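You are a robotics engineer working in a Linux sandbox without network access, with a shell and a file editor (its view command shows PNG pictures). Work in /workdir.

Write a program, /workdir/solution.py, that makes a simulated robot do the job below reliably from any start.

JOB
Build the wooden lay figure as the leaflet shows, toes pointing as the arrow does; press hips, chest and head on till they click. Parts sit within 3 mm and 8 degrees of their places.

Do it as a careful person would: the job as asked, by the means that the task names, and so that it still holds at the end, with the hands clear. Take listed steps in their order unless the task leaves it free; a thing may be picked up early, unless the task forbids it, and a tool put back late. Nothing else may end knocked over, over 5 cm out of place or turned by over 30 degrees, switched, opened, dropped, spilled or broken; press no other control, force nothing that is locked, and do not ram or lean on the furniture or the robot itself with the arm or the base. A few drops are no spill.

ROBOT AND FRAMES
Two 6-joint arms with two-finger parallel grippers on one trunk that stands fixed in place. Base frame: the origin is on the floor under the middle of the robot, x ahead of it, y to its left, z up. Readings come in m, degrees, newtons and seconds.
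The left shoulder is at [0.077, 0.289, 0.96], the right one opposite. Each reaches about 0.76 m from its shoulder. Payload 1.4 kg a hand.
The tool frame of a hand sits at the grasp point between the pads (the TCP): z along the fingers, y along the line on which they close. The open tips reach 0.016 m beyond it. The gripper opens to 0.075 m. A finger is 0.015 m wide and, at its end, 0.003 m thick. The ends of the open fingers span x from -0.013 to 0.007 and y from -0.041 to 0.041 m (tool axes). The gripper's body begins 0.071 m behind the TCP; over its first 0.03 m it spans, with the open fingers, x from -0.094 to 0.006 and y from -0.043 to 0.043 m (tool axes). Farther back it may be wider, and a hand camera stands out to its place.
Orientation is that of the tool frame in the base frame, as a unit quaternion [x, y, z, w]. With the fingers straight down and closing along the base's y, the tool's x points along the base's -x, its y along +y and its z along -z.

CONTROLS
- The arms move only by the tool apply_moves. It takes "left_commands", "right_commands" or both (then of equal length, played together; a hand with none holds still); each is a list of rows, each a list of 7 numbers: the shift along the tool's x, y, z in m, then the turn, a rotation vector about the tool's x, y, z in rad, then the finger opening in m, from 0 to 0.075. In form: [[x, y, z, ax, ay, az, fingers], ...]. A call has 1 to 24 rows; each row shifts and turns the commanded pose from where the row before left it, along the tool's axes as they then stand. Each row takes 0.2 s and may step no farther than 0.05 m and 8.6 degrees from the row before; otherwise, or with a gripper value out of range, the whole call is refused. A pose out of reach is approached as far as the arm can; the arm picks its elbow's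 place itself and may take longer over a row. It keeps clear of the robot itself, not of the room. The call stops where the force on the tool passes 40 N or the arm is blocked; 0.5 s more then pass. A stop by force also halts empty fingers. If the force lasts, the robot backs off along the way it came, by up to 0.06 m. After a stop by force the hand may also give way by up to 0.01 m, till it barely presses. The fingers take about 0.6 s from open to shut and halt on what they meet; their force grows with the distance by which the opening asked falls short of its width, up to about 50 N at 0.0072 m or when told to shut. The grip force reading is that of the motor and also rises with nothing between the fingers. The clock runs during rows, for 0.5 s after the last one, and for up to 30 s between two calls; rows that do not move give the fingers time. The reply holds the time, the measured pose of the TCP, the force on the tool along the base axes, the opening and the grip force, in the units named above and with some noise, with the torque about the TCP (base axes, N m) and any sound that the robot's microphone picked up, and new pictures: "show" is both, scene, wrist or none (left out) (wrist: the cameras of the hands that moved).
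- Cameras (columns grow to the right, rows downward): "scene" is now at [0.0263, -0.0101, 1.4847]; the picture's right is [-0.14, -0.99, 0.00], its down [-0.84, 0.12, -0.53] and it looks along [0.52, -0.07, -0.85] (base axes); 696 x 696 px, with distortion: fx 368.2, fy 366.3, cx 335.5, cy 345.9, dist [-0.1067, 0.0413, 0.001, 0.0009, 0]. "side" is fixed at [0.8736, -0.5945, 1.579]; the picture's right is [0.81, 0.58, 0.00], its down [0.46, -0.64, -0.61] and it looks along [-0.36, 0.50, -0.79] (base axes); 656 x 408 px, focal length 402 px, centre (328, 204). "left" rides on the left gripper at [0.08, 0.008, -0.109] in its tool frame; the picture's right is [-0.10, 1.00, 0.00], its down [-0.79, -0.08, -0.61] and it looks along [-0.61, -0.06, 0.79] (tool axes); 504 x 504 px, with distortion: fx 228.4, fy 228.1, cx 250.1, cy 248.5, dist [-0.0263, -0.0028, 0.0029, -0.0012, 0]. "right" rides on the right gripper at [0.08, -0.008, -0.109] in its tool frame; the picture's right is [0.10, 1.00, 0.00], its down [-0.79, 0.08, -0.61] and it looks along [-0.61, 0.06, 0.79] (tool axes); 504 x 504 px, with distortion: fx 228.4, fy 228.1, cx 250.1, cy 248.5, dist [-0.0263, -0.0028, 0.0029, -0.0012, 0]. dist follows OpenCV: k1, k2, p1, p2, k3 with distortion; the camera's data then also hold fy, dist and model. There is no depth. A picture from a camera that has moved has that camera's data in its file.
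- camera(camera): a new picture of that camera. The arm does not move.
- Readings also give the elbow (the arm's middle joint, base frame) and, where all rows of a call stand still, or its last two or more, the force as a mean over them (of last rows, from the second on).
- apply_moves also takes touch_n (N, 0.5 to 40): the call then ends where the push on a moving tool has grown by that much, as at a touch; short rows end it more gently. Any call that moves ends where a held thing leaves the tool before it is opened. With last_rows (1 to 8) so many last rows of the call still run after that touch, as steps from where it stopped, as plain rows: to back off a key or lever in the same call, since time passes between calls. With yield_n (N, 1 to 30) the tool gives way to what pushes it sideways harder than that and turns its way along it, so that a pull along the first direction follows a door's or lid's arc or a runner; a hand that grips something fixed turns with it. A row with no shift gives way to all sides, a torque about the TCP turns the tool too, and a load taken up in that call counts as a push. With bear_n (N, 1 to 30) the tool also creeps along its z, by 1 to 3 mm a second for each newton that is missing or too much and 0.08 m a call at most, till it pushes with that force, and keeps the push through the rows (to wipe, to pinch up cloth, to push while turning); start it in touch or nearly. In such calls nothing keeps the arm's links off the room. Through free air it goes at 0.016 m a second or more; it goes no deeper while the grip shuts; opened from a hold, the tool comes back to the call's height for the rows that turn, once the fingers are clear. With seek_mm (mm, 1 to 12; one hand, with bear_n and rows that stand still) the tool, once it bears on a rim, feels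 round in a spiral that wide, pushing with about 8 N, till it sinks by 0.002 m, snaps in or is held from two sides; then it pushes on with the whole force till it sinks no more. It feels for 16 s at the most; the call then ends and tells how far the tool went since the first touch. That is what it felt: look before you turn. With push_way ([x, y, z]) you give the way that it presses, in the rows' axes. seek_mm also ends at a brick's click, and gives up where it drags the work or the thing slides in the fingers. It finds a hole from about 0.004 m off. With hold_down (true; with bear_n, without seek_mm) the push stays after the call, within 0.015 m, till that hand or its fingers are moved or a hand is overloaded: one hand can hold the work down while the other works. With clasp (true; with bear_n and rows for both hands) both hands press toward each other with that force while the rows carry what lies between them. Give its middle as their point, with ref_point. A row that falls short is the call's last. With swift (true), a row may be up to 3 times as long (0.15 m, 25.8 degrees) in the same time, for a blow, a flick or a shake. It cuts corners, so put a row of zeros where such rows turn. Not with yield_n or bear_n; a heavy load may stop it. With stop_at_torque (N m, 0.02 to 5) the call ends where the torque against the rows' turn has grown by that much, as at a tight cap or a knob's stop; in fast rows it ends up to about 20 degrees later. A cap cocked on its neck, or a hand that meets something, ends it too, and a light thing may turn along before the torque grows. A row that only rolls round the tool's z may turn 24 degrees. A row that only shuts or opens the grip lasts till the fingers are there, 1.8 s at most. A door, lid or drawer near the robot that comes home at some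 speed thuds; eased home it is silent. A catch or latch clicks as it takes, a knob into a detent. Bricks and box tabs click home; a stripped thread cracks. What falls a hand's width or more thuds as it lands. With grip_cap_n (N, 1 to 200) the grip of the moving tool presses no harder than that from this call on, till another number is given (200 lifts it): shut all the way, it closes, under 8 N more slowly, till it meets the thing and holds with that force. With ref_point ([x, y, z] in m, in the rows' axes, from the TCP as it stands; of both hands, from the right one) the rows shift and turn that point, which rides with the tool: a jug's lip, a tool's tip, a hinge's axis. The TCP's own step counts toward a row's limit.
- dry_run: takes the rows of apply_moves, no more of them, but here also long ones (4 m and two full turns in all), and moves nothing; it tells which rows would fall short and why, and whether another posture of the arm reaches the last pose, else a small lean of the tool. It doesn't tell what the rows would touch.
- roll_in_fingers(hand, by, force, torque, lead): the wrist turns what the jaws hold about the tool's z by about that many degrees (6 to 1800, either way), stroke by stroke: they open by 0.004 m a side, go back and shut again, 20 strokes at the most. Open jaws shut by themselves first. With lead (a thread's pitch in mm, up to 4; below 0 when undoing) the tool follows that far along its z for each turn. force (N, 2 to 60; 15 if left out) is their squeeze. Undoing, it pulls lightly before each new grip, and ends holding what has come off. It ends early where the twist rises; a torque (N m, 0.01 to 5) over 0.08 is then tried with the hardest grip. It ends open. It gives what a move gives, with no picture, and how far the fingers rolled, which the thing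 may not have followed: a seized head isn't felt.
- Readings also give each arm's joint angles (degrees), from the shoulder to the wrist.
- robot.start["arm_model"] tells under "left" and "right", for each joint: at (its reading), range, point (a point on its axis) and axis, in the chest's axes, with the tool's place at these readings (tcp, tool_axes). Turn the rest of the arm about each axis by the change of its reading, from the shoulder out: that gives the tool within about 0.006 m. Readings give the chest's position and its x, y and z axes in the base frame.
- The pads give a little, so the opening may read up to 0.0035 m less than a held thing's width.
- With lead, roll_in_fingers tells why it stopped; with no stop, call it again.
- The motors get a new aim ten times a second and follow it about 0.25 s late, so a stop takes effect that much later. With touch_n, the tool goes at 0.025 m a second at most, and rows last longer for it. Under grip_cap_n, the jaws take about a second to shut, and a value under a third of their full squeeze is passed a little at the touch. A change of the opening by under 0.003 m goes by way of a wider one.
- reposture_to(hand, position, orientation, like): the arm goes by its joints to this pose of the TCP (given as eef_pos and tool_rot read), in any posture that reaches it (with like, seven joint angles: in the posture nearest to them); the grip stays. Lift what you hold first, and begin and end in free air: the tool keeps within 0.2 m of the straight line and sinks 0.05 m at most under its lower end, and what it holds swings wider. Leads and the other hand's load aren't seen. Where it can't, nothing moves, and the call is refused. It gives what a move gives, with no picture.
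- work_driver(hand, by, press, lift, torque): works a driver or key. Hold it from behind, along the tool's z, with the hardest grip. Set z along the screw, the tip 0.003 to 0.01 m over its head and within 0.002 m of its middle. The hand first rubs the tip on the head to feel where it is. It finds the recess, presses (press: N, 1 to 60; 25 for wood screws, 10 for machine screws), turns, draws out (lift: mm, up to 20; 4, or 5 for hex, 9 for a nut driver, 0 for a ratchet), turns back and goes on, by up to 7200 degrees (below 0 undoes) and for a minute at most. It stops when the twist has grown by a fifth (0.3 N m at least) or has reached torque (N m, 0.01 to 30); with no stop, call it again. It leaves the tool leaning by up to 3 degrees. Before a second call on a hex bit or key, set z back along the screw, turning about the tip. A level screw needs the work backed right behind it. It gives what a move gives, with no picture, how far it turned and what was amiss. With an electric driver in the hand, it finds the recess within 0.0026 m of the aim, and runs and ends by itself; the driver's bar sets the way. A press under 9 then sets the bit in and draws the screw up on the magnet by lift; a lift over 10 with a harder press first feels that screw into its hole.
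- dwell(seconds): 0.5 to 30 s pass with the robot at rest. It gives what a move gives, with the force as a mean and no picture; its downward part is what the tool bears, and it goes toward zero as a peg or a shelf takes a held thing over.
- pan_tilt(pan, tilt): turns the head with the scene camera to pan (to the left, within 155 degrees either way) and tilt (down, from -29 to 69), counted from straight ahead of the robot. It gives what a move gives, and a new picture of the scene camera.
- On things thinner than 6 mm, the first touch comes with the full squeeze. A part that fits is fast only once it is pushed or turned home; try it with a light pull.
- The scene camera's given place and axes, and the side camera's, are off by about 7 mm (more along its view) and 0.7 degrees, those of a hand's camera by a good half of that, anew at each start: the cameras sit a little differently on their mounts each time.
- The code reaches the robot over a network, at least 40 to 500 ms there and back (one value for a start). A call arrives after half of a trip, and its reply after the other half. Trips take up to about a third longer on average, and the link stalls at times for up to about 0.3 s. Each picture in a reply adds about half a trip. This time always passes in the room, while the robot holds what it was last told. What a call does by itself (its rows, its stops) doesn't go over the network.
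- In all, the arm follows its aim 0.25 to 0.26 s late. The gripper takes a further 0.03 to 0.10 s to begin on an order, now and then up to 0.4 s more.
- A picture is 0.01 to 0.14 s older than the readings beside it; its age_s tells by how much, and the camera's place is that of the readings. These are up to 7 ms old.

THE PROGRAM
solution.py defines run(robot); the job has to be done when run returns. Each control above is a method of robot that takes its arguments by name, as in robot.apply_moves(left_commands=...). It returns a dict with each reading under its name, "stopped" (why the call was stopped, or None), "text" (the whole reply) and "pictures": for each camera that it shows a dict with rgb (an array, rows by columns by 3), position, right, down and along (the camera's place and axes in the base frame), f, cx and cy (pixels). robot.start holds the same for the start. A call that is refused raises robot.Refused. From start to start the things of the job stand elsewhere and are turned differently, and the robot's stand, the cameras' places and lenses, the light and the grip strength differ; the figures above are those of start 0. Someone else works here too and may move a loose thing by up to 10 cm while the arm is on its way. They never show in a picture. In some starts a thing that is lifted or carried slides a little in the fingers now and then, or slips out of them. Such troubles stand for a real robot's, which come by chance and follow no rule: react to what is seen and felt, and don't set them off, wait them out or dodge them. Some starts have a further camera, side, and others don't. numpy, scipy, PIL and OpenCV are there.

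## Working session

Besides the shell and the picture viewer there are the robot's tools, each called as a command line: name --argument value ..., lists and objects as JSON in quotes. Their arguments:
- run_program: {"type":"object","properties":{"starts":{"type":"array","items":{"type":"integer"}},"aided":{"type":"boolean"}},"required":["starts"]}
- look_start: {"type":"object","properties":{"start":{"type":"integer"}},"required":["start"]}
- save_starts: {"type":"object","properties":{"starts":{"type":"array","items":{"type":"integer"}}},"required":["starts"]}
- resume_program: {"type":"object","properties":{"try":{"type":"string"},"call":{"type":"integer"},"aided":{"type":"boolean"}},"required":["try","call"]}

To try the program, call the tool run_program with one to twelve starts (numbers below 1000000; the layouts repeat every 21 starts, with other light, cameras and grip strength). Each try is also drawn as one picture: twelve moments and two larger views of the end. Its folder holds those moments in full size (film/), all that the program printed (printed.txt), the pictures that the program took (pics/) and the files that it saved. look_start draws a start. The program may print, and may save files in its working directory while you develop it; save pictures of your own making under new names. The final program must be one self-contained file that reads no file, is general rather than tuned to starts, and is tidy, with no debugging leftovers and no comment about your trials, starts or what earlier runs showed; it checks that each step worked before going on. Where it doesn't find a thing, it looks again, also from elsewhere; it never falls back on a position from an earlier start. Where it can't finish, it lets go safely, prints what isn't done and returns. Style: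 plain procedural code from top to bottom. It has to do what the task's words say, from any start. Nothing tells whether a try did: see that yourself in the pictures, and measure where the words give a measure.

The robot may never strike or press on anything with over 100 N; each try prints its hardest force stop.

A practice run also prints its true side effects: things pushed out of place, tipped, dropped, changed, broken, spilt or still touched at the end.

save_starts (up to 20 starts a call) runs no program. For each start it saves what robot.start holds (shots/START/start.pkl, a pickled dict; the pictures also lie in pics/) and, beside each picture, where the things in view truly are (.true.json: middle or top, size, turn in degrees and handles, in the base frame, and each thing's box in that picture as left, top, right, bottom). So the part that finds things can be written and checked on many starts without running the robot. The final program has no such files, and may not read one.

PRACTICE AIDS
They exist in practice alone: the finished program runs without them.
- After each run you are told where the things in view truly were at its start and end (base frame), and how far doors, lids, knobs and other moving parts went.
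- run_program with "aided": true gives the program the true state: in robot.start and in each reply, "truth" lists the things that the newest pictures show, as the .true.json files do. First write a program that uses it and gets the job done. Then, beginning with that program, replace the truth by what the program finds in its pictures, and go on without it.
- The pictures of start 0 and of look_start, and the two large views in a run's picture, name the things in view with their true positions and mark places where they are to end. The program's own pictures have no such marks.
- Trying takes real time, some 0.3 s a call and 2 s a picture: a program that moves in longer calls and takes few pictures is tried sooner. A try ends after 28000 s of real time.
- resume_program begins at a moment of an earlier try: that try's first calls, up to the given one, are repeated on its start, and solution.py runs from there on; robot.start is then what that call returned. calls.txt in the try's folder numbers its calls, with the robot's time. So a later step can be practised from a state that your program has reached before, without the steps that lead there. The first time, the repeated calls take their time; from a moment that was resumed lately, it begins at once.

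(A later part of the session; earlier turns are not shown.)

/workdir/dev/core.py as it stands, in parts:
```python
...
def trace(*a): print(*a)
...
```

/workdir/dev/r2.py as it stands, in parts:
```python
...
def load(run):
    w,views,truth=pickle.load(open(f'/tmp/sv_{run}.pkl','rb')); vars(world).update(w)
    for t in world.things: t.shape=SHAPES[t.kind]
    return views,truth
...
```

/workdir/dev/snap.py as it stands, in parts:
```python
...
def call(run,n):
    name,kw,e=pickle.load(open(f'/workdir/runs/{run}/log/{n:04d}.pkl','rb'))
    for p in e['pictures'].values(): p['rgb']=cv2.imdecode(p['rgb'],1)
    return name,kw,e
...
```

run_program --starts '[81,82,83,84,85,86,87,88,89,90,91,92]'

```text
start 81: the program ran to its end; ended at 2255 s after 1001 calls; force stops 0; side effects: none; picture: runs/038_start81/film.png
truly, at the start (base frame, m): figure stand middle [0.55, 0.104, 0.82], turned 147.0 degrees; waist ball middle [0.48, -0.398, 0.746], turned -31.0 degrees; wooden foot middle [0.409, 0.108, 0.745], turned 179.0 degrees; wooden shin middle [0.351, -0.061, 0.763], turned -148.0 degrees; knee ball middle [0.476, 0.398, 0.746], turned 22.0 degrees; wooden thigh middle [0.533, 0.424, 0.766], turned 56.0 degrees; wooden upper arm middle [0.531, -0.284, 0.76], turned -147.0 degrees; wooden forearm middle [0.361, 0.008, 0.756], turned -104.0 degrees; wooden hand middle [0.64, -0.299, 0.753], turned -81.0 degrees; wooden foot middle [0.625, -0.098, 0.745], turned -45.0 degrees; wooden shin middle [0.413, 0.028, 0.763], turned 154.0 degrees; knee ball middle [0.416, 0.211, 0.746], turned -77.0 degrees; wooden thigh middle [0.393, 0.299, 0.766], turned 158.0 degrees; wooden upper arm middle [0.359, -0.153, 0.76], turned -101.0 degrees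; wooden forearm middle [0.396, -0.219, 0.756], turned 72.0 degrees; wooden hand middle [0.512, -0.066, 0.753], turned 12.0 degrees
truly, at the end (base frame, m): figure stand middle [0.434, 0.003, 0.82], turned 90.0 degrees; waist ball middle [0.433, 0.004, 0.926], turned 131.0 degrees; wooden foot middle [0.443, 0.021, 0.765], turned 93.0 degrees; wooden shin middle [0.434, 0.021, 0.796], turned -146.0 degrees; knee ball middle [0.434, 0.021, 0.828], turned -8.0 degrees; wooden thigh middle [0.434, 0.021, 0.862], turned -5.0 degrees; wooden upper arm middle [0.434, -0.044, 1.002], turned -143.0 degrees; wooden forearm middle [0.435, -0.062, 1.036], turned -151.0 degrees; wooden hand middle [0.432, 0.083, 1.064], turned -88.0 degrees; wooden foot middle [0.442, -0.014, 0.765], turned 91.0 degrees; wooden shin middle [0.434, -0.015, 0.796], turned 102.0 degrees; knee ball middle [0.434, -0.015, 0.828], turned -107.0 degrees; wooden thigh middle [0.433, -0.015, 0.862], turned 83.0 degrees; wooden upper arm middle [0.433, 0.05, 1.002], turned -43.0 degrees; wooden forearm middle [0.432, 0.068, 1.036], turned 112.0 degrees; wooden hand middle [0.435, -0.077, 1.064], turned 91.0 degrees
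Setback: the foot jams on its rod
Setback: the shin jams on its rod
Setback: the fingers did not shut on the knee
The figure is built.

start 82: the program ran to its end; ended at 2117 s after 969 calls; force stops 0; side effects: none; picture: runs/038_start82/film.png
truly, at the start (base frame, m): figure stand middle [0.581, -0.057, 0.82], turned 175.0 degrees; waist ball middle [0.735, -0.102, 0.746], turned 132.0 degrees; wooden foot middle [0.675, 0.13, 0.745], turned -175.0 degrees; wooden shin middle [0.406, -0.035, 0.763], turned -158.0 degrees; knee ball middle [0.439, 0.053, 0.746], turned -26.0 degrees; wooden thigh middle [0.488, 0.366, 0.766], turned -7.0 degrees; wooden upper arm middle [0.467, -0.381, 0.76], turned 131.0 degrees; wooden forearm middle [0.577, -0.397, 0.756], turned 110.0 degrees; wooden hand middle [0.496, -0.201, 0.753], turned -34.0 degrees; wooden foot middle [0.622, 0.132, 0.745], turned -127.0 degrees; wooden shin middle [0.514, 0.258, 0.763], turned 80.0 degrees; knee ball middle [0.676, 0.212, 0.746], turned -74.0 degrees; wooden thigh middle [0.44, 0.155, 0.766], turned 1.0 degrees; wooden upper arm middle [0.421, -0.139, 0.76], turned 122.0 degrees; wooden forearm middle [0.438, -0.203, 0.756], turned -77.0 degrees; wooden hand middle [0.553, -0.35, 0.753], turned 33.0 degrees
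truly, at the end (base frame, m): figure stand middle [0.454, -0.01, 0.82], turned -91.0 degrees; waist ball middle [0.454, -0.01, 0.926], turned 148.0 degrees; wooden foot middle [0.445, 0.008, 0.765], turned -90.0 degrees; wooden shin middle [0.453, -0.028, 0.796], turned -160.0 degrees; knee ball middle [0.454, -0.028, 0.828], turned -83.0 degrees; wooden thigh middle [0.454, 0.008, 0.862], turned -70.0 degrees; wooden upper arm middle [0.453, -0.057, 1.002], turned -172.0 degrees; wooden forearm middle [0.452, -0.075, 1.036], turned 121.0 degrees; wooden hand middle [0.456, 0.07, 1.064], turned -93.0 degrees; wooden foot middle [0.445, -0.028, 0.765], turned -88.0 degrees; wooden shin middle [0.454, 0.008, 0.796], turned 46.0 degrees; knee ball middle [0.454, 0.008, 0.828], turned -82.0 degrees; wooden thigh middle [0.454, -0.028, 0.862], turned 3.0 degrees; wooden upper arm middle [0.455, 0.037, 1.002], turned 97.0 degrees; wooden forearm middle [0.455, 0.055, 1.036], turned -39.0 degrees; wooden hand middle [0.452, -0.09, 1.064], turned 90.0 degrees
Setback: the knee is not where it should be
Setback: the foot jams on its rod
Setback: the fingers do not get to the waist
The figure is built.

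start 83: the program ran to its end; ended at 1936 s after 756 calls; force stops 0; side effects: none; picture: runs/038_start83/film.png
truly, at the start (base frame, m): figure stand middle [0.521, 0.04, 0.82], turned 165.0 degrees; waist ball middle [0.645, 0.049, 0.746], turned 10.0 degrees; wooden foot middle [0.574, 0.316, 0.745], turned -138.0 degrees; wooden shin middle [0.378, 0.351, 0.763], turned -84.0 degrees; knee ball middle [0.414, 0.002, 0.746], turned 87.0 degrees; wooden thigh middle [0.642, 0.308, 0.766], turned 65.0 degrees; wooden upper arm middle [0.502, -0.199, 0.76], turned -121.0 degrees; wooden forearm middle [0.379, -0.284, 0.756], turned -30.0 degrees; wooden hand middle [0.369, -0.082, 0.753], turned -51.0 degrees; wooden foot middle [0.588, 0.381, 0.745], turned 94.0 degrees; wooden shin middle [0.406, 0.442, 0.763], turned -85.0 degrees; knee ball middle [0.427, 0.41, 0.746], turned 41.0 degrees; wooden thigh middle [0.358, 0.306, 0.766], turned -10.0 degrees; wooden upper arm middle [0.438, -0.154, 0.76], turned -141.0 degrees; wooden forearm middle [0.377, 0.01, 0.756], turned 7.0 degrees; wooden hand middle [0.628, -0.01, 0.753], turned 72.0 degrees
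truly, at the end (base frame, m): figure stand middle [0.432, 0.009, 0.82], turned 98.0 degrees; waist ball middle [0.432, 0.009, 0.926], turned 1.0 degrees; wooden foot middle [0.443, -0.008, 0.765], turned 95.0 degrees; wooden shin middle [0.435, -0.008, 0.796], turned -5.0 degrees; knee ball middle [0.435, -0.008, 0.828], turned 150.0 degrees; wooden thigh middle [0.43, 0.027, 0.862], turned 29.0 degrees; wooden upper arm middle [0.44, -0.037, 1.002], turned -147.0 degrees; wooden forearm middle [0.443, -0.055, 1.036], turned 37.0 degrees; wooden hand middle [0.419, 0.089, 1.064], turned -81.0 degrees; wooden foot middle [0.439, 0.029, 0.765], turned 100.0 degrees; wooden shin middle [0.43, 0.028, 0.796], turned -92.0 degrees; knee ball middle [0.43, 0.027, 0.828], turned -44.0 degrees; wooden thigh middle [0.435, -0.008, 0.862], turned -30.0 degrees; wooden upper arm middle [0.425, 0.056, 1.002], turned -125.0 degrees; wooden forearm middle [0.422, 0.074, 1.036], turned 13.0 degrees; wooden hand middle [0.445, -0.07, 1.064], turned 98.0 degrees
The figure is built.

start 84: the program ran to its end; ended at 2518 s after 1003 calls; force stops 0; side effects: none; picture: runs/038_start84/film.png
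truly, at the start (base frame, m): figure stand middle [0.558, 0.063, 0.82], turned 174.0 degrees; waist ball middle [0.474, -0.109, 0.746], turned 147.0 degrees; wooden foot middle [0.448, 0.022, 0.745], turned -137.0 degrees; wooden shin middle [0.455, 0.082, 0.763], turned 85.0 degrees; knee ball middle [0.453, -0.067, 0.746], turned 142.0 degrees; wooden thigh middle [0.462, 0.282, 0.766], turned -128.0 degrees; wooden upper arm middle [0.402, -0.265, 0.76], turned 102.0 degrees; wooden forearm middle [0.68, -0.273, 0.756], turned 101.0 degrees; wooden hand middle [0.734, -0.27, 0.753], turned -39.0 degrees; wooden foot middle [0.625, -0.253, 0.745], turned -4.0 degrees; wooden shin middle [0.697, -0.132, 0.763], turned 93.0 degrees; knee ball middle [0.388, -0.069, 0.746], turned 2.0 degrees; wooden thigh middle [0.468, 0.19, 0.766], turned 153.0 degrees; wooden upper arm middle [0.405, -0.353, 0.76], turned 118.0 degrees; wooden forearm middle [0.412, -0.099, 0.756], turned 77.0 degrees; wooden hand middle [0.754, -0.302, 0.753], turned 118.0 degrees
truly, at the end (base frame, m): figure stand middle [0.427, -0.002, 0.82], turned 89.0 degrees; waist ball middle [0.427, -0.002, 0.926], turned 179.0 degrees; wooden foot middle [0.437, 0.016, 0.765], turned 86.0 degrees; wooden shin middle [0.428, 0.016, 0.796], turned 109.0 degrees; knee ball middle [0.428, 0.016, 0.828], turned -84.0 degrees; wooden thigh middle [0.428, -0.02, 0.862], turned 157.0 degrees; wooden upper arm middle [0.428, 0.045, 1.002], turned 116.0 degrees; wooden forearm middle [0.426, -0.067, 1.036], turned 134.0 degrees; wooden hand middle [0.426, -0.082, 1.064], turned 94.0 degrees; wooden foot middle [0.435, -0.02, 0.765], turned 90.0 degrees; wooden shin middle [0.427, -0.02, 0.796], turned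 96.0 degrees; knee ball middle [0.427, -0.02, 0.828], turned -23.0 degrees; wooden thigh middle [0.428, 0.016, 0.862], turned 114.0 degrees; wooden upper arm middle [0.426, -0.049, 1.002], turned -176.0 degrees; wooden forearm middle [0.428, 0.063, 1.036], turned 80.0 degrees; wooden hand middle [0.428, 0.079, 1.064], turned 87.0 degrees
Setback: the fingers do not get to the foot
Setback: the hand slipped out of the fingers
Setback: the hand is held too awkwardly
The figure is built.

start 85: the program ran to its end; ended at 3129 s after 1152 calls; force stops 0; side effects: none; picture: runs/038_start85/film.png
truly, at the start (base frame, m): figure stand middle [0.575, -0.018, 0.82], turned -118.0 degrees; waist ball middle [0.43, -0.415, 0.746], turned -123.0 degrees; wooden foot middle [0.364, 0.336, 0.745], turned 2.0 degrees; wooden shin middle [0.574, 0.261, 0.763], turned -66.0 degrees; knee ball middle [0.566, 0.458, 0.738], turned -22.0 degrees; wooden thigh middle [0.566, 0.326, 0.766], turned -45.0 degrees; wooden upper arm middle [0.548, 0.119, 0.76], turned -164.0 degrees; wooden forearm middle [0.549, -0.16, 0.756], turned -51.0 degrees; wooden hand middle [0.357, -0.267, 0.753], turned -50.0 degrees; wooden foot middle [0.474, 0.16, 0.745], turned 123.0 degrees; wooden shin middle [0.379, 0.281, 0.763], turned 111.0 degrees; knee ball middle [0.446, 0.052, 0.746], turned -21.0 degrees; wooden thigh middle [0.609, 0.176, 0.766], turned -75.0 degrees; wooden upper arm middle [0.723, -0.327, 0.76], turned 118.0 degrees; wooden forearm middle [0.35, -0.113, 0.756], turned 35.0 degrees; wooden hand middle [0.671, -0.486, 0.745], turned -120.0 degrees
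truly, at the end (base frame, m): figure stand middle [0.416, 0.0, 0.82], turned -92.0 degrees; waist ball middle [0.415, 0.0, 0.926], turned -70.0 degrees; wooden foot middle [0.408, 0.018, 0.765], turned -91.0 degrees; wooden shin middle [0.417, 0.018, 0.796], turned -115.0 degrees; knee ball middle [0.417, 0.018, 0.828], turned 20.0 degrees; wooden thigh middle [0.416, 0.018, 0.862], turned -95.0 degrees; wooden upper arm middle [0.418, 0.047, 1.002], turned -139.0 degrees; wooden forearm middle [0.413, -0.065, 1.036], turned -55.0 degrees; wooden hand middle [0.419, 0.081, 1.064], turned -87.0 degrees; wooden foot middle [0.406, -0.018, 0.765], turned -91.0 degrees; wooden shin middle [0.415, -0.018, 0.796], turned 64.0 degrees; knee ball middle [0.415, -0.018, 0.828], turned 62.0 degrees; wooden thigh middle [0.415, -0.018, 0.862], turned -161.0 degrees; wooden upper arm middle [0.413, -0.047, 1.002], turned 153.0 degrees; wooden forearm middle [0.418, 0.065, 1.036], turned 89.0 degrees; wooden hand middle [0.412, -0.08, 1.064], turned -89.0 degrees
Setback: the fingers do not get to the knee
Setback: the knee jams on its rod
Setback: the knee did not find its rod
The figure is built.

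start 86: the program ran to its end; ended at 2439 s after 956 calls; force stops 1, the hardest at 40 N; side effects: none; picture: runs/038_start86/film.png
truly, at the start (base frame, m): figure stand middle [0.514, 0.059, 0.82], turned 91.0 degrees; waist ball middle [0.436, -0.445, 0.746], turned -164.0 degrees; wooden foot middle [0.394, 0.12, 0.745], turned -19.0 degrees; wooden shin middle [0.56, -0.12, 0.763], turned 167.0 degrees; knee ball middle [0.647, 0.019, 0.746], turned -37.0 degrees; wooden thigh middle [0.451, 0.374, 0.766], turned -96.0 degrees; wooden upper arm middle [0.42, 0.041, 0.76], turned -8.0 degrees; wooden forearm middle [0.424, -0.232, 0.756], turned 115.0 degrees; wooden hand middle [0.49, -0.268, 0.753], turned -87.0 degrees; wooden foot middle [0.562, 0.405, 0.738], turned 52.0 degrees; wooden shin middle [0.369, -0.087, 0.763], turned -92.0 degrees; knee ball middle [0.633, 0.186, 0.746], turned -139.0 degrees; wooden thigh middle [0.5, 0.346, 0.766], turned -166.0 degrees; wooden upper arm middle [0.549, -0.359, 0.76], turned 122.0 degrees; wooden forearm middle [0.592, -0.389, 0.756], turned -147.0 degrees; wooden hand middle [0.508, -0.348, 0.753], turned -103.0 degrees
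truly, at the end (base frame, m): figure stand middle [0.434, 0.015, 0.82], turned 85.0 degrees; waist ball middle [0.435, 0.015, 0.926], turned -93.0 degrees; wooden foot middle [0.445, 0.032, 0.765], turned 85.0 degrees; wooden shin middle [0.433, -0.003, 0.796], turned -172.0 degrees; knee ball middle [0.433, -0.003, 0.828], turned -27.0 degrees; wooden thigh middle [0.433, -0.003, 0.862], turned -178.0 degrees; wooden upper arm middle [0.439, 0.061, 1.002], turned 46.0 degrees; wooden forearm middle [0.44, 0.079, 1.035], turned 172.0 degrees; wooden hand middle [0.441, 0.095, 1.064], turned -99.0 degrees; wooden foot middle [0.442, -0.005, 0.765], turned 84.0 degrees; wooden shin middle [0.436, 0.033, 0.796], turned -59.0 degrees; knee ball middle [0.436, 0.033, 0.828], turned 157.0 degrees; wooden thigh middle [0.436, 0.033, 0.862], turned 149.0 degrees; wooden upper arm middle [0.43, -0.032, 1.002], turned 136.0 degrees; wooden forearm middle [0.429, -0.05, 1.036], turned -138.0 degrees; wooden hand middle [0.427, -0.065, 1.064], turned -94.0 degrees
Setback: stopped in row 4 (right hand): the force on the tool passed its limit at 40 N (the readings are from after the stop); the commanded pose is now the measured one
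Setback: the hand is not where it should be
The figure is built.

start 87: the program ran to its end; ended at 2463 s after 1011 calls; force stops 1, the hardest at 40 N; side effects: none; picture: runs/038_start87/film.png
truly, at the start (base frame, m): figure stand middle [0.382, 0.083, 0.82], turned 122.0 degrees; waist ball middle [0.471, -0.385, 0.737], turned -104.0 degrees; wooden foot middle [0.414, 0.261, 0.745], turned 38.0 degrees; wooden shin middle [0.342, 0.338, 0.763], turned 146.0 degrees; knee ball middle [0.515, 0.175, 0.746], turned -32.0 degrees; wooden thigh middle [0.332, 0.434, 0.766], turned -179.0 degrees; wooden upper arm middle [0.477, -0.272, 0.76], turned 81.0 degrees; wooden forearm middle [0.608, 0.072, 0.756], turned 152.0 degrees; wooden hand middle [0.401, -0.193, 0.753], turned -153.0 degrees; wooden foot middle [0.385, -0.048, 0.745], turned -98.0 degrees; wooden shin middle [0.643, 0.026, 0.763], turned -112.0 degrees; knee ball middle [0.618, 0.193, 0.746], turned -89.0 degrees; wooden thigh middle [0.55, 0.41, 0.766], turned 49.0 degrees; wooden upper arm middle [0.324, -0.214, 0.76], turned -150.0 degrees; wooden forearm middle [0.581, 0.025, 0.756], turned -139.0 degrees; wooden hand middle [0.589, -0.323, 0.753], turned -57.0 degrees
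truly, at the end (base frame, m): figure stand middle [0.429, 0.006, 0.82], turned 89.0 degrees; waist ball middle [0.429, 0.006, 0.926], turned -57.0 degrees; wooden foot middle [0.437, 0.024, 0.765], turned 89.0 degrees; wooden shin middle [0.428, -0.012, 0.796], turned 81.0 degrees; knee ball middle [0.428, -0.012, 0.828], turned -86.0 degrees; wooden thigh middle [0.429, -0.012, 0.862], turned 37.0 degrees; wooden upper arm middle [0.428, -0.041, 1.002], turned 84.0 degrees; wooden forearm middle [0.429, 0.071, 1.036], turned -176.0 degrees; wooden hand middle [0.429, 0.087, 1.064], turned 86.0 degrees; wooden foot middle [0.437, -0.012, 0.765], turned 88.0 degrees; wooden shin middle [0.429, 0.024, 0.796], turned -95.0 degrees; knee ball middle [0.429, 0.024, 0.828], turned -126.0 degrees; wooden thigh middle [0.429, 0.024, 0.862], turned -26.0 degrees; wooden upper arm middle [0.429, 0.053, 1.002], turned -91.0 degrees; wooden forearm middle [0.428, -0.059, 1.036], turned 175.0 degrees; wooden hand middle [0.429, -0.074, 1.064], turned 90.0 degrees
Setback: the stand slipped out of the fingers
Setback: stopped in row 2 (right hand): the force on the tool passed its limit at 40 N (the readings are from after the stop); the commanded pose is now the measured one
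Setback: the right hand has no place to look from
The figure is built.

start 88: the program ran to its end; ended at 1788 s after 795 calls; force stops 0; side effects: none; picture: runs/038_start88/film.png
truly, at the start (base frame, m): figure stand middle [0.459, 0.073, 0.82], turned 74.0 degrees; waist ball middle [0.411, -0.097, 0.746], turned 137.0 degrees; wooden foot middle [0.537, 0.434, 0.745], turned -142.0 degrees; wooden shin middle [0.563, 0.289, 0.763], turned -63.0 degrees; knee ball middle [0.629, 0.289, 0.746], turned -112.0 degrees; wooden thigh middle [0.451, 0.247, 0.766], turned -4.0 degrees; wooden upper arm middle [0.504, -0.277, 0.76], turned 117.0 degrees; wooden forearm middle [0.474, -0.096, 0.756], turned 98.0 degrees; wooden hand middle [0.406, -0.266, 0.753], turned -75.0 degrees; wooden foot middle [0.35, 0.1, 0.745], turned -159.0 degrees; wooden shin middle [0.426, 0.431, 0.763], turned 138.0 degrees; knee ball middle [0.589, 0.112, 0.746], turned 59.0 degrees; wooden thigh middle [0.596, 0.156, 0.766], turned -170.0 degrees; wooden upper arm middle [0.539, -0.458, 0.751], turned -54.0 degrees; wooden forearm middle [0.411, -0.37, 0.756], turned 164.0 degrees; wooden hand middle [0.367, -0.233, 0.753], turned -165.0 degrees
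truly, at the end (base frame, m): figure stand middle [0.425, 0.013, 0.82], turned 82.0 degrees; waist ball middle [0.425, 0.013, 0.926], turned 144.0 degrees; wooden foot middle [0.436, 0.029, 0.765], turned 82.0 degrees; wooden shin middle [0.428, 0.031, 0.796], turned -116.0 degrees; knee ball middle [0.423, -0.005, 0.828], turned -106.0 degrees; wooden thigh middle [0.423, -0.004, 0.862], turned -54.0 degrees; wooden upper arm middle [0.432, 0.06, 1.002], turned 108.0 degrees; wooden forearm middle [0.434, 0.077, 1.036], turned 112.0 degrees; wooden hand middle [0.414, -0.067, 1.064], turned 83.0 degrees; wooden foot middle [0.432, -0.006, 0.765], turned 85.0 degrees; wooden shin middle [0.422, -0.004, 0.796], turned 161.0 degrees; knee ball middle [0.427, 0.031, 0.828], turned 51.0 degrees; wooden thigh middle [0.427, 0.031, 0.862], turned 163.0 degrees; wooden upper arm middle [0.418, -0.034, 1.002], turned -18.0 degrees; wooden forearm middle [0.416, -0.052, 1.036], turned 158.0 degrees; wooden hand middle [0.436, 0.093, 1.064], turned -101.0 degrees
Setback: the stand is not where it should be
The figure is built.

start 89: the program ran to its end; ended at 1821 s after 812 calls; force stops 0; side effects: none; picture: runs/038_start89/film.png
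truly, at the start (base frame, m): figure stand middle [0.485, 0.029, 0.82], turned -90.0 degrees; waist ball middle [0.532, -0.351, 0.746], turned 179.0 degrees; wooden foot middle [0.543, 0.254, 0.745], turned -79.0 degrees; wooden shin middle [0.578, 0.314, 0.763], turned 178.0 degrees; knee ball middle [0.38, 0.015, 0.746], turned -175.0 degrees; wooden thigh middle [0.414, 0.421, 0.766], turned 19.0 degrees; wooden upper arm middle [0.419, 0.12, 0.76], turned 82.0 degrees; wooden forearm middle [0.528, 0.127, 0.756], turned 102.0 degrees; wooden hand middle [0.321, -0.36, 0.753], turned 163.0 degrees; wooden foot middle [0.325, 0.112, 0.745], turned -27.0 degrees; wooden shin middle [0.572, 0.081, 0.763], turned -75.0 degrees; knee ball middle [0.52, 0.423, 0.746], turned 94.0 degrees; wooden thigh middle [0.584, 0.163, 0.766], turned -25.0 degrees; wooden upper arm middle [0.499, -0.271, 0.76], turned 131.0 degrees; wooden forearm middle [0.597, -0.009, 0.756], turned -7.0 degrees; wooden hand middle [0.647, -0.426, 0.745], turned -82.0 degrees
truly, at the end (base frame, m): figure stand middle [0.413, 0.012, 0.82], turned -89.0 degrees; waist ball middle [0.414, 0.011, 0.926], turned -112.0 degrees; wooden foot middle [0.404, 0.029, 0.765], turned -89.0 degrees; wooden shin middle [0.413, 0.03, 0.796], turned 146.0 degrees; knee ball middle [0.413, -0.006, 0.828], turned 177.0 degrees; wooden thigh middle [0.413, 0.029, 0.862], turned -40.0 degrees; wooden upper arm middle [0.413, 0.059, 1.002], turned 85.0 degrees; wooden forearm middle [0.412, 0.077, 1.036], turned 81.0 degrees; wooden hand middle [0.415, -0.069, 1.064], turned 93.0 degrees; wooden foot middle [0.405, -0.007, 0.765], turned -88.0 degrees; wooden shin middle [0.414, -0.006, 0.796], turned -71.0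 degrees; knee ball middle [0.413, 0.03, 0.828], turned 18.0 degrees; wooden thigh middle [0.413, -0.006, 0.862], turned -120.0 degrees; wooden upper arm middle [0.414, -0.035, 1.002], turned 123.0 degrees; wooden forearm middle [0.415, -0.054, 1.036], turned -29.0 degrees; wooden hand middle [0.412, 0.092, 1.064], turned -89.0 degrees
Setback: the foot jams on its rod
Setback: the thigh jams on its rod
The figure is built.

start 90: the program ran to its end; ended at 2561 s after 1051 calls; force stops 0; side effects: none; picture: runs/038_start90/film.png
truly, at the start (base frame, m): figure stand middle [0.558, -0.068, 0.82], turned 162.0 degrees; waist ball middle [0.647, -0.532, 0.746], turned -32.0 degrees; wooden foot middle [0.385, -0.038, 0.745], turned 140.0 degrees; wooden shin middle [0.385, -0.22, 0.763], turned -125.0 degrees; knee ball middle [0.419, 0.228, 0.746], turned -2.0 degrees; wooden thigh middle [0.517, 0.077, 0.766], turned -39.0 degrees; wooden upper arm middle [0.401, -0.139, 0.76], turned -21.0 degrees; wooden forearm middle [0.498, -0.456, 0.756], turned -111.0 degrees; wooden hand middle [0.441, -0.54, 0.753], turned 59.0 degrees; wooden foot middle [0.398, 0.146, 0.745], turned -155.0 degrees; wooden shin middle [0.566, 0.068, 0.763], turned 169.0 degrees; knee ball middle [0.363, 0.099, 0.746], turned -110.0 degrees; wooden thigh middle [0.445, 0.273, 0.766], turned -54.0 degrees; wooden upper arm middle [0.446, -0.586, 0.751], turned 173.0 degrees; wooden forearm middle [0.677, -0.474, 0.756], turned -54.0 degrees; wooden hand middle [0.634, -0.256, 0.753], turned 158.0 degrees
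truly, at the end (base frame, m): figure stand middle [0.411, 0.007, 0.82], turned 84.0 degrees; waist ball middle [0.411, 0.007, 0.926], turned -10.0 degrees; wooden foot middle [0.422, 0.023, 0.765], turned 85.0 degrees; wooden shin middle [0.409, -0.011, 0.796], turned -74.0 degrees; knee ball middle [0.413, 0.024, 0.828], turned -58.0 degrees; wooden thigh middle [0.413, 0.024, 0.862], turned -62.0 degrees; wooden upper arm middle [0.417, 0.053, 1.002], turned 26.0 degrees; wooden forearm middle [0.42, 0.071, 1.036], turned -28.0 degrees; wooden hand middle [0.4, -0.073, 1.064], turned -96.0 degrees; wooden foot middle [0.418, -0.012, 0.765], turned 84.0 degrees; wooden shin middle [0.413, 0.025, 0.796], turned 148.0 degrees; knee ball middle [0.409, -0.011, 0.828], turned -104.0 degrees; wooden thigh middle [0.409, -0.011, 0.862], turned -123.0 degrees; wooden upper arm middle [0.405, -0.04, 1.002], turned -151.0 degrees; wooden forearm middle [0.402, -0.058, 1.036], turned -16.0 degrees; wooden hand middle [0.422, 0.086, 1.064], turned 82.0 degrees
Setback: the fingers did not shut on the foot
Setback: the hand slipped out of the fingers
Setback: the left arm has no free way
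The figure is built.

start 91: the program ran to its end; ended at 2032 s after 809 calls; force stops 0; side effects: none; picture: runs/038_start91/film.png
truly, at the start (base frame, m): figure stand middle [0.507, 0.035, 0.82], turned 57.0 degrees; waist ball middle [0.332, 0.095, 0.746], turned 135.0 degrees; wooden foot middle [0.365, 0.012, 0.745], turned 136.0 degrees; wooden shin middle [0.516, 0.219, 0.763], turned 141.0 degrees; knee ball middle [0.451, 0.264, 0.746], turned 29.0 degrees; wooden thigh middle [0.589, 0.191, 0.766], turned 168.0 degrees; wooden upper arm middle [0.378, 0.072, 0.76], turned 89.0 degrees; wooden forearm middle [0.34, -0.212, 0.756], turned -135.0 degrees; wooden hand middle [0.557, -0.408, 0.745], turned -132.0 degrees; wooden foot middle [0.314, 0.327, 0.745], turned -13.0 degrees; wooden shin middle [0.57, 0.316, 0.763], turned -28.0 degrees; knee ball middle [0.491, 0.466, 0.737], turned -51.0 degrees; wooden thigh middle [0.437, 0.206, 0.766], turned -93.0 degrees; wooden upper arm middle [0.47, -0.216, 0.76], turned 94.0 degrees; wooden forearm middle [0.638, -0.298, 0.756], turned -4.0 degrees; wooden hand middle [0.533, -0.141, 0.753], turned 54.0 degrees
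truly, at the end (base frame, m): figure stand middle [0.432, -0.013, 0.82], turned 90.0 degrees; waist ball middle [0.432, -0.013, 0.926], turned 104.0 degrees; wooden foot middle [0.441, -0.031, 0.765], turned 88.0 degrees; wooden shin middle [0.432, -0.031, 0.796], turned 172.0 degrees; knee ball middle [0.431, 0.006, 0.828], turned -63.0 degrees; wooden thigh middle [0.432, 0.006, 0.862], turned 137.0 degrees; wooden upper arm middle [0.431, -0.06, 1.002], turned 47.0 degrees; wooden forearm middle [0.432, 0.053, 1.036], turned -99.0 degrees; wooden hand middle [0.432, 0.068, 1.064], turned -91.0 degrees; wooden foot middle [0.44, 0.006, 0.765], turned 93.0 degrees; wooden shin middle [0.432, 0.006, 0.796], turned -70.0 degrees; knee ball middle [0.432, -0.03, 0.828], turned -169.0 degrees; wooden thigh middle [0.432, -0.031, 0.862], turned -105.0 degrees; wooden upper arm middle [0.432, 0.034, 1.002], turned 143.0 degrees; wooden forearm middle [0.431, -0.078, 1.036], turned -7.0 degrees; wooden hand middle [0.431, -0.093, 1.064], turned 90.0 degrees
Setback: the stand is not where it should be
Setback: the foot is not where it should be
The figure is built.

start 92: the program ran to its end; ended at 2604 s after 1174 calls; force stops 0; side effects: none; picture: runs/038_start92/film.png
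truly, at the start (base frame, m): figure stand middle [0.656, 0.095, 0.82], turned -93.0 degrees; waist ball middle [0.636, -0.192, 0.746], turned 34.0 degrees; wooden foot middle [0.531, 0.348, 0.745], turned -23.0 degrees; wooden shin middle [0.487, 0.243, 0.763], turned 8.0 degrees; knee ball middle [0.415, 0.261, 0.746], turned -138.0 degrees; wooden thigh middle [0.447, 0.326, 0.766], turned 45.0 degrees; wooden upper arm middle [0.701, -0.25, 0.76], turned -118.0 degrees; wooden forearm middle [0.759, -0.118, 0.756], turned -89.0 degrees; wooden hand middle [0.558, -0.41, 0.753], turned 120.0 degrees; wooden foot middle [0.544, -0.045, 0.745], turned 132.0 degrees; wooden shin middle [0.423, -0.113, 0.763], turned 135.0 degrees; knee ball middle [0.48, 0.032, 0.746], turned 2.0 degrees; wooden thigh middle [0.49, -0.008, 0.766], turned -72.0 degrees; wooden upper arm middle [0.463, -0.507, 0.751], turned 180.0 degrees; wooden forearm middle [0.687, -0.2, 0.756], turned 130.0 degrees; wooden hand middle [0.511, -0.419, 0.753], turned 152.0 degrees
truly, at the end (base frame, m): figure stand middle [0.459, 0.011, 0.82], turned -87.0 degrees; waist ball middle [0.46, 0.011, 0.926], turned 53.0 degrees; wooden foot middle [0.451, -0.007, 0.765], turned -89.0 degrees; wooden shin middle [0.459, 0.029, 0.796], turned -34.0 degrees; knee ball middle [0.46, -0.008, 0.828], turned 172.0 degrees; wooden thigh middle [0.459, 0.029, 0.862], turned -9.0 degrees; wooden upper arm middle [0.462, -0.036, 1.002], turned -55.0 degrees; wooden forearm middle [0.456, 0.076, 1.036], turned -65.0 degrees; wooden hand middle [0.464, -0.069, 1.064], turned -90.0 degrees; wooden foot middle [0.45, 0.029, 0.765], turned -87.0 degrees; wooden shin middle [0.46, -0.007, 0.796], turned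 -178.0 degrees; knee ball middle [0.459, 0.029, 0.828], turned 144.0 degrees; wooden thigh middle [0.46, -0.007, 0.862], turned -84.0 degrees; wooden upper arm middle [0.457, 0.058, 1.002], turned -148.0 degrees; wooden forearm middle [0.463, -0.054, 1.036], turned 116.0 degrees; wooden hand middle [0.456, 0.091, 1.064], turned 96.0 degrees
Setback: the stand is not where it should be
Setback: the foot is held too awkwardly
Setback: the foot is held too awkwardly
Setback: the foot is held too awkwardly
Setback: the foot is held too awkwardly
Setback: the fingers do not get to the knee
Setback: the fingers do not get to the knee
Setback: the knee jams on its rod
Setback: the fingers do not get to the knee
The figure is built.
```

```bash
cd /workdir; cmp solution.py /tmp/solution_v11.py; ls runs/038_start86 runs/038_start86/film; ls runs/038_start86/pics | head -5; ls runs/038_start86/pics | wc -l; for s in 86 87; do echo == $s; head -3 runs/038_start$s/calls.txt | cut -c1-200; grep -n -i -B4 -A2 "stop" runs/038_start$s/calls.txt | cut -c1-260 | head -30; done
```

```text
runs/038_start86:
calls.txt
film
film.png
pics
printed.txt
solution.py

runs/038_start86/film:
00_0s.png
01_45s.png
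02_124s.png
03_203s.png
04_392s.png
05_598s.png
06_911s.png
07_1123s.png
08_1383s.png
09_1705s.png
10_2056s.png
11_2439s.png
000_left.json
000_left.png
000_right.json
000_right.png
000_scene.json
732
== 86
1 0.9 s reposture_to
2 1.8 s reposture_to
3 4.7 s apply_moves
== 87
1 0.9 s reposture_to
2 1.8 s reposture_to
3 4.4 s apply_moves
```

```bash
cd /workdir && python - <<'E'
import cv2,glob,json,numpy as np
tiles=[]
for s in range(81,93):
    best=None
    fs=sorted(glob.glob(f'runs/038_start{s}/pics/*.json'),key=lambda f:int(f.split('/')[-1].split('_')[0]))
    for f in fs[::-1][:24]:
        if '.true' in f or 'scene' in f or 'side' in f: continue
        d=json.load(open(f)); P=np.array(d['position']); R=np.array([d['right'],d['down'],d['along']])
        pts=np.array([[.43,0,.88],[.43,0,1.04],[.43,.09,1.07],[.43,-.09,1.07]]); L=(pts-P)@R.T
        if L[:,2].min()<.05: continue
        px=L[:,:2]/L[:,2:]*d['f']+[d['cx'],d['cy']]
        if px.min()>0 and px.max()<504:
            score=np.ptp(px[:2],axis=0).max()
            if best is None or score>best[0]: best=(score,f,px)
    if best is None: tiles.append(np.zeros((330,330,3),np.uint8)); continue
    im=cv2.imread(best[1][:-5]+'.png'); c=(best[2].max(0)+best[2].min(0))/2; h=np.ptp(best[2],axis=0).max()/2+30
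    t=cv2.getRectSubPix(im,(int(2*h),int(2*h)),tuple(map(float,c))); t=cv2.resize(t,(330,330),interpolation=cv2.INTER_CUBIC)[::-1,::-1].copy()
    t=(255*(t/255.)**.75).astype(np.uint8); cv2.putText(t,f"{s} {best[1].split('/')[-1][:-5]}",(4,16),0,.5,(0,255,255),1); tiles.append(t)
cv2.imwrite('view/a.png',np.vstack([np.hstack(tiles[i:i+4]) for i in (0,4,8)]))
E
grep -n -B8 -A3 "passed its limit" runs/034_start44/log/trace.txt | head -24 | cut -c1-170; cat runs/038_start87/printed.txt | head; sed -n 40,75p runs/038_start87/calls.txt | tr '\n' ';'
```

```text
141-[ 208    635s cpu 254]       miss [-0.36  0.3  -0.67]
142-[ 212    643s cpu 254]       fit l foot 60/1.00 open 41.3
143-[ 212    643s cpu 254]   put_down foot@[0.47, 0.245, 0.767] lean98 
144-[ 214    645s cpu 254]       fit l foot 61/1.00 open 41.3
145-[ 219    656s cpu 255]       fit l foot 53/1.00
146-[ 219    656s cpu 280]   pick foot@[0.472, 0.247, 0.747] lean97 right cost 14.0 tilt 45 REST
147-[ 223    694s cpu 280]       fit r foot 42/0.98
148-[ 226    701s cpu 280]       fit r foot 45/0.87
149:[ 227    701s cpu 280]         [] stopped in row 10 (right hand): the force on the tool passed its limit at 40 N (the readings are from after the stop); the commanded
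150:[ 227    704s cpu 280]     SETBACK stopped in row 10 (right hand): the force on the tool passed its limit at 40 N (the readings are from after the stop); the commande
151:[ 227    704s cpu 280]   SETBACK stopped in row 10 (right hand): the force on the tool passed its limit at 40 N (the readings are from after the stop); the commanded 
152:[ 227    704s cpu 280] CAUGHT stopped in row 10 (right hand): the force on the tool passed its limit at 40 N (the readings are from after the stop); the commanded pos
153-[ 227    704s cpu 280] recover
154-[ 230    714s cpu 280]   take_stock 
155-[ 234    718s cpu 301]   pick foot@[0.472, 0.248, 0.747] lean97 left cost 12.4 tilt 75 REST
Setback: the stand slipped out of the fingers
Setback: stopped in row 2 (right hand): the force on the tool passed its limit at 40 N (the readings are from after the stop); the commanded pose is now the measured one
Setback: the right hand has no place to look from
The figure is built.
40 98.3 s apply_moves;41 100.8 s apply_moves;42 101.7 s apply_moves;43 104.1 s apply_moves;44 105.0 s apply_moves;45 110.8 s apply_moves;46 111.8 s apply_moves;47 113.0 s reposture_to;48 113.9 s reposture_to;49 122.0 s apply_moves;50 123.0 s apply_moves;51 126.2 s apply_moves;52 128.8 s apply_moves;53 129.7 s apply_moves;54 132.8 s apply_moves;55 134.5 s apply_moves;56 135.6 s apply_moves;57 136.9 s apply_moves;58 139.7 s apply_moves;59 140.6 s apply_moves;60 147.2 s apply_moves;61 149.1 s apply_moves;62 150.1 s apply_moves;63 153.4 s apply_moves;64 156.0 s apply_moves;65 157.1 s apply_moves;66 159.8 s apply_moves;67 160.8 s apply_moves;68 166.1 s apply_moves;69 167.6 s apply_moves;70 168.6 s apply_moves;71 171.6 s apply_moves;72 174.1 s apply_moves;73 175.1 s apply_moves;74 177.9 s apply_moves;75 179.6 s apply_moves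;
```

View /workdir/view/a.png

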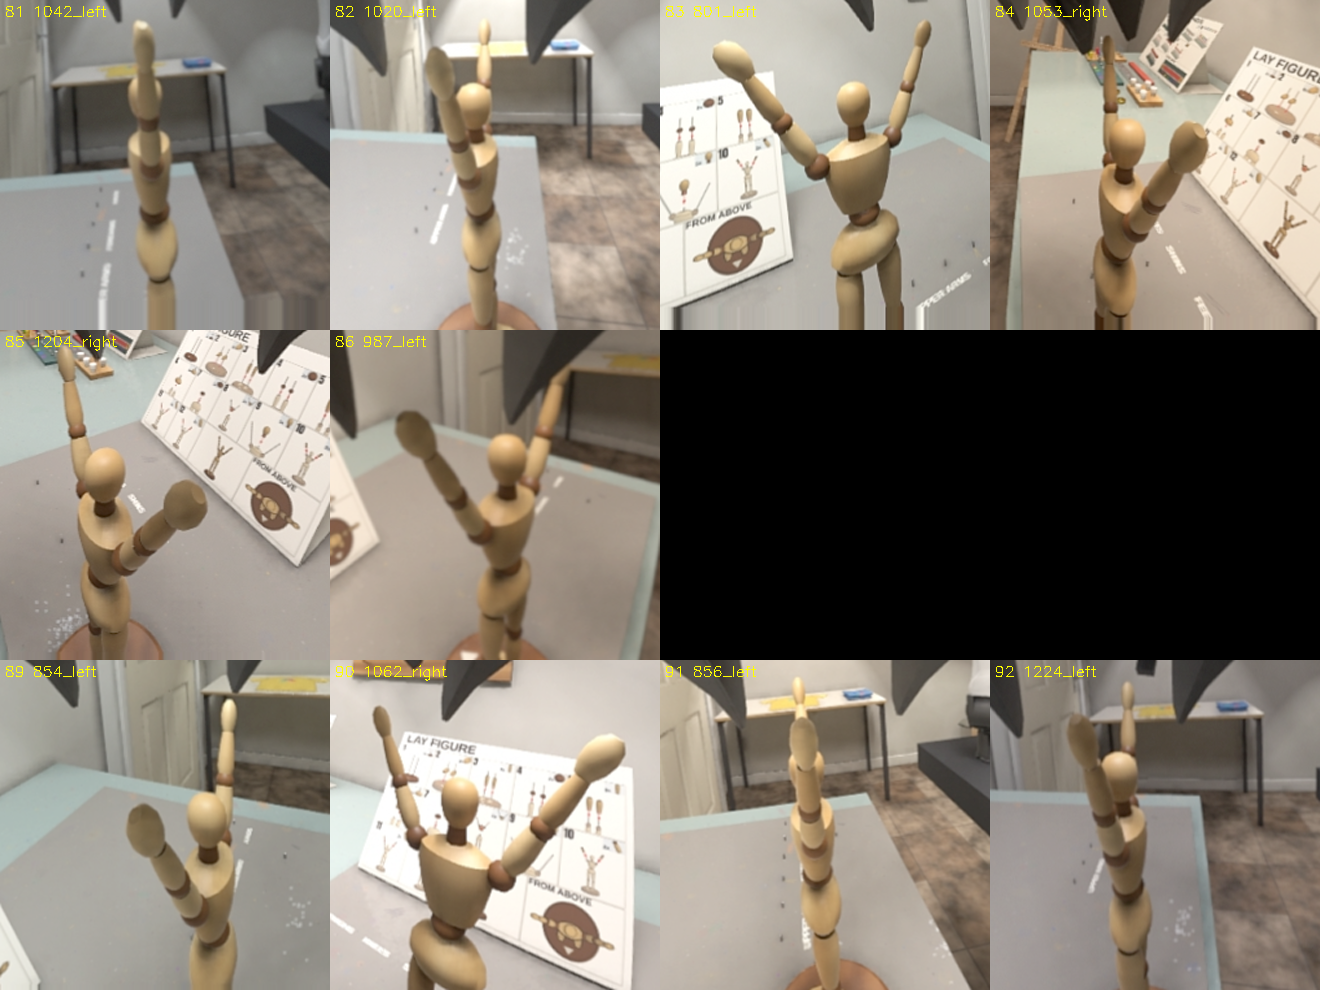

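View /workdir/runs/038_start87/film.png

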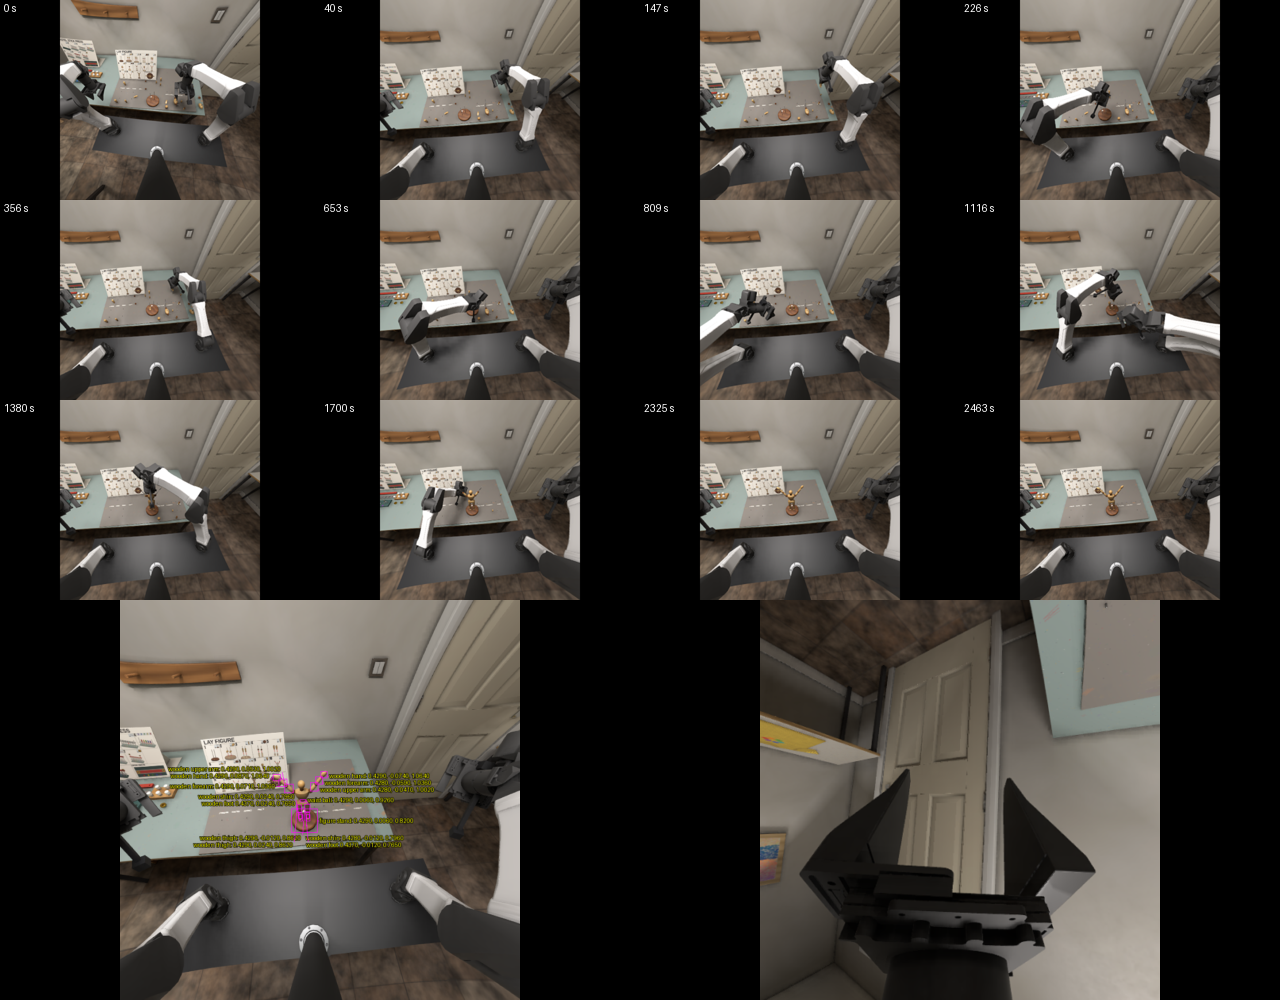

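```bash
cd /tmp/rp; cat > /tmp/fs.py <<'E'
import sys,re; sys.path.insert(0,'/workdir/dev')
from snap import *
for f in sorted(glob.glob('/workdir/runs/0[23]*/log/trace.txt')):
    run=f.split('/')[-3]
    for l in open(f):
        if 'passed its limit' in l and '] stopped' in l:
            n=int(l[1:5]); h='right' if 'right hand' in l else 'left'
            try:
                print(run,n,h)
                for k in n-2,n-1,n,n+1:
                    e=call(run,k)[2]; print('   ',k,e[h+'_eef_pos'],e[h+'_joint angles'],'F',e[h+'_contact_force'],e[h+'_ft_torque'])
            except Exception as x: print(x)
E
OMP_NUM_THREADS=1 python /tmp/fs.py | tail -42; cd /workdir; python - <<'E'
import glob,json,numpy as np,re
np.set_printoptions(precision=3,suppress=True)
for s in 86,87:
    fs=sorted(glob.glob(f'runs/038_start{s}/pics/*.json'),key=lambda f:int(f.split('/')[-1].split('_')[0]))
    print(s,list(json.load(open(fs[5]))))
    sc=[i for i,f in enumerate(fs) if 'scene' in f]
    for i in sc[2:]:
        d=json.load(open(fs[i-1])); print('  before',fs[i].split('/')[-1],fs[i-1].split('/')[-1],np.array(d['position']),np.array(d['along']))
E
```

```text
032_start23 464 left
    462 [0.4893, 0.2205, 0.7648] [29.0, 68.0, 0.0, 67.5, 59.5, 131.4, -60.6] F [-1.1, -5.7, 13.8] [-1.54, 0.95, 0.4]
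    463 [0.4893, 0.2212, 0.7645] [29.0, 68.1, 0.0, 67.3, 59.7, 131.5, -60.3] F [0.8, -9.6, 14.4] [-1.72, 1.13, 0.56]
    464 [0.4854, 0.2445, 0.7666] [25.8, 66.1, 0.0, 69.7, 58.8, 129.7, -57.9] F [-0.1, 0.3, -0.3] [0.02, -0.01, 0.0]
    465 [0.4834, 0.2184, 0.7935] [28.9, 65.8, 0.0, 63.9, 67.3, 129.6, -54.0] F [-0.9, 1.3, -0.9] [0.0, -0.03, -0.03]
033_start3 80 right
    78 [0.5968, -0.3917, 0.7666] [-14.2, 77.3, 0.0, 29.0, 68.4, 90.0, 78.2] F [-0.7, 0.2, 0.3] [-0.03, 0.01, 0.0]
    79 [0.5537, -0.3339, 0.8556] [2.4, 66.0, 0.0, 32.5, 77.1, 101.5, -29.1] F [-0.1, 0.3, -2.6] [0.0, -0.33, -0.06]
    80 [0.6045, -0.2915, 0.7827] [10.2, 78.1, 0.0, 27.9, 69.3, 106.6, -75.7] F [2.6, 0.7, -1.0] [0.02, -0.01, 0.01]
[Errno 2] No such file or directory: '/workdir/runs/033_start3/log/0081.pkl'
034_start44 227 right
    225 [0.4832, 0.242, 0.7956] [46.2, 78.0, 0.0, 38.0, 10.4, 58.4, -28.4] F [-2.6, -2.8, 0.6] [0.02, -0.03, 0.02]
    226 [0.4832, 0.242, 0.7957] [46.2, 78.0, 0.0, 37.9, 10.4, 58.4, -28.4] F [-3.0, -2.4, 0.1] [0.01, -0.06, 0.01]
    227 [0.4792, 0.2558, 0.7962] [47.2, 81.9, 0.0, 30.6, 12.8, 58.4, -27.2] F [-1.7, -1.8, -1.5] [-0.01, 0.0, 0.03]
    228 [0.48, 0.2293, 0.8359] [45.5, 67.1, 0.0, 52.6, 4.1, 57.7, -28.4] F [7.2, 7.4, -1.8] [-0.03, 0.0, 0.02]
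86 ['position', 'right', 'down', 'along', 'f', 'cx', 'cy', 'fy', 'dist', 'model', 'age_s']
  before 007_scene.json 006_scene.json [ 0.03  -0.007  1.489] [ 0.572 -0.049 -0.819]
  before 063_scene.json 060_left.json [0.466 0.435 0.841] [ 0.905 -0.328 -0.269]
  before 214_scene.json 206_right.json [0.479 0.104 0.778] [0.004 0.993 0.121]
  before 881_scene.json 879_right.json [ 0.427 -0.183  0.867] [ 0.778  0.512 -0.363]
87 ['position', 'right', 'down', 'along', 'f', 'cx', 'cy', 'fy', 'dist', 'model', 'age_s']
  before 007_scene.json 006_scene.json [ 0.031 -0.007  1.489] [ 0.573 -0.05  -0.818]
  before 059_scene.json 056_left.json [0.51  0.29  0.848] [ 0.675 -0.693 -0.254]
  before 101_scene.json 092_right.json [ 0.332 -0.051  0.957] [ 0.358  0.89  -0.282]
  before 189_scene.json 187_right.json [ 0.466 -0.304  0.869] [ 0.846  0.479 -0.235]
  before 287_scene.json 285_left.json [0.421 0.204 0.871] [ 0.765 -0.5   -0.406]
```

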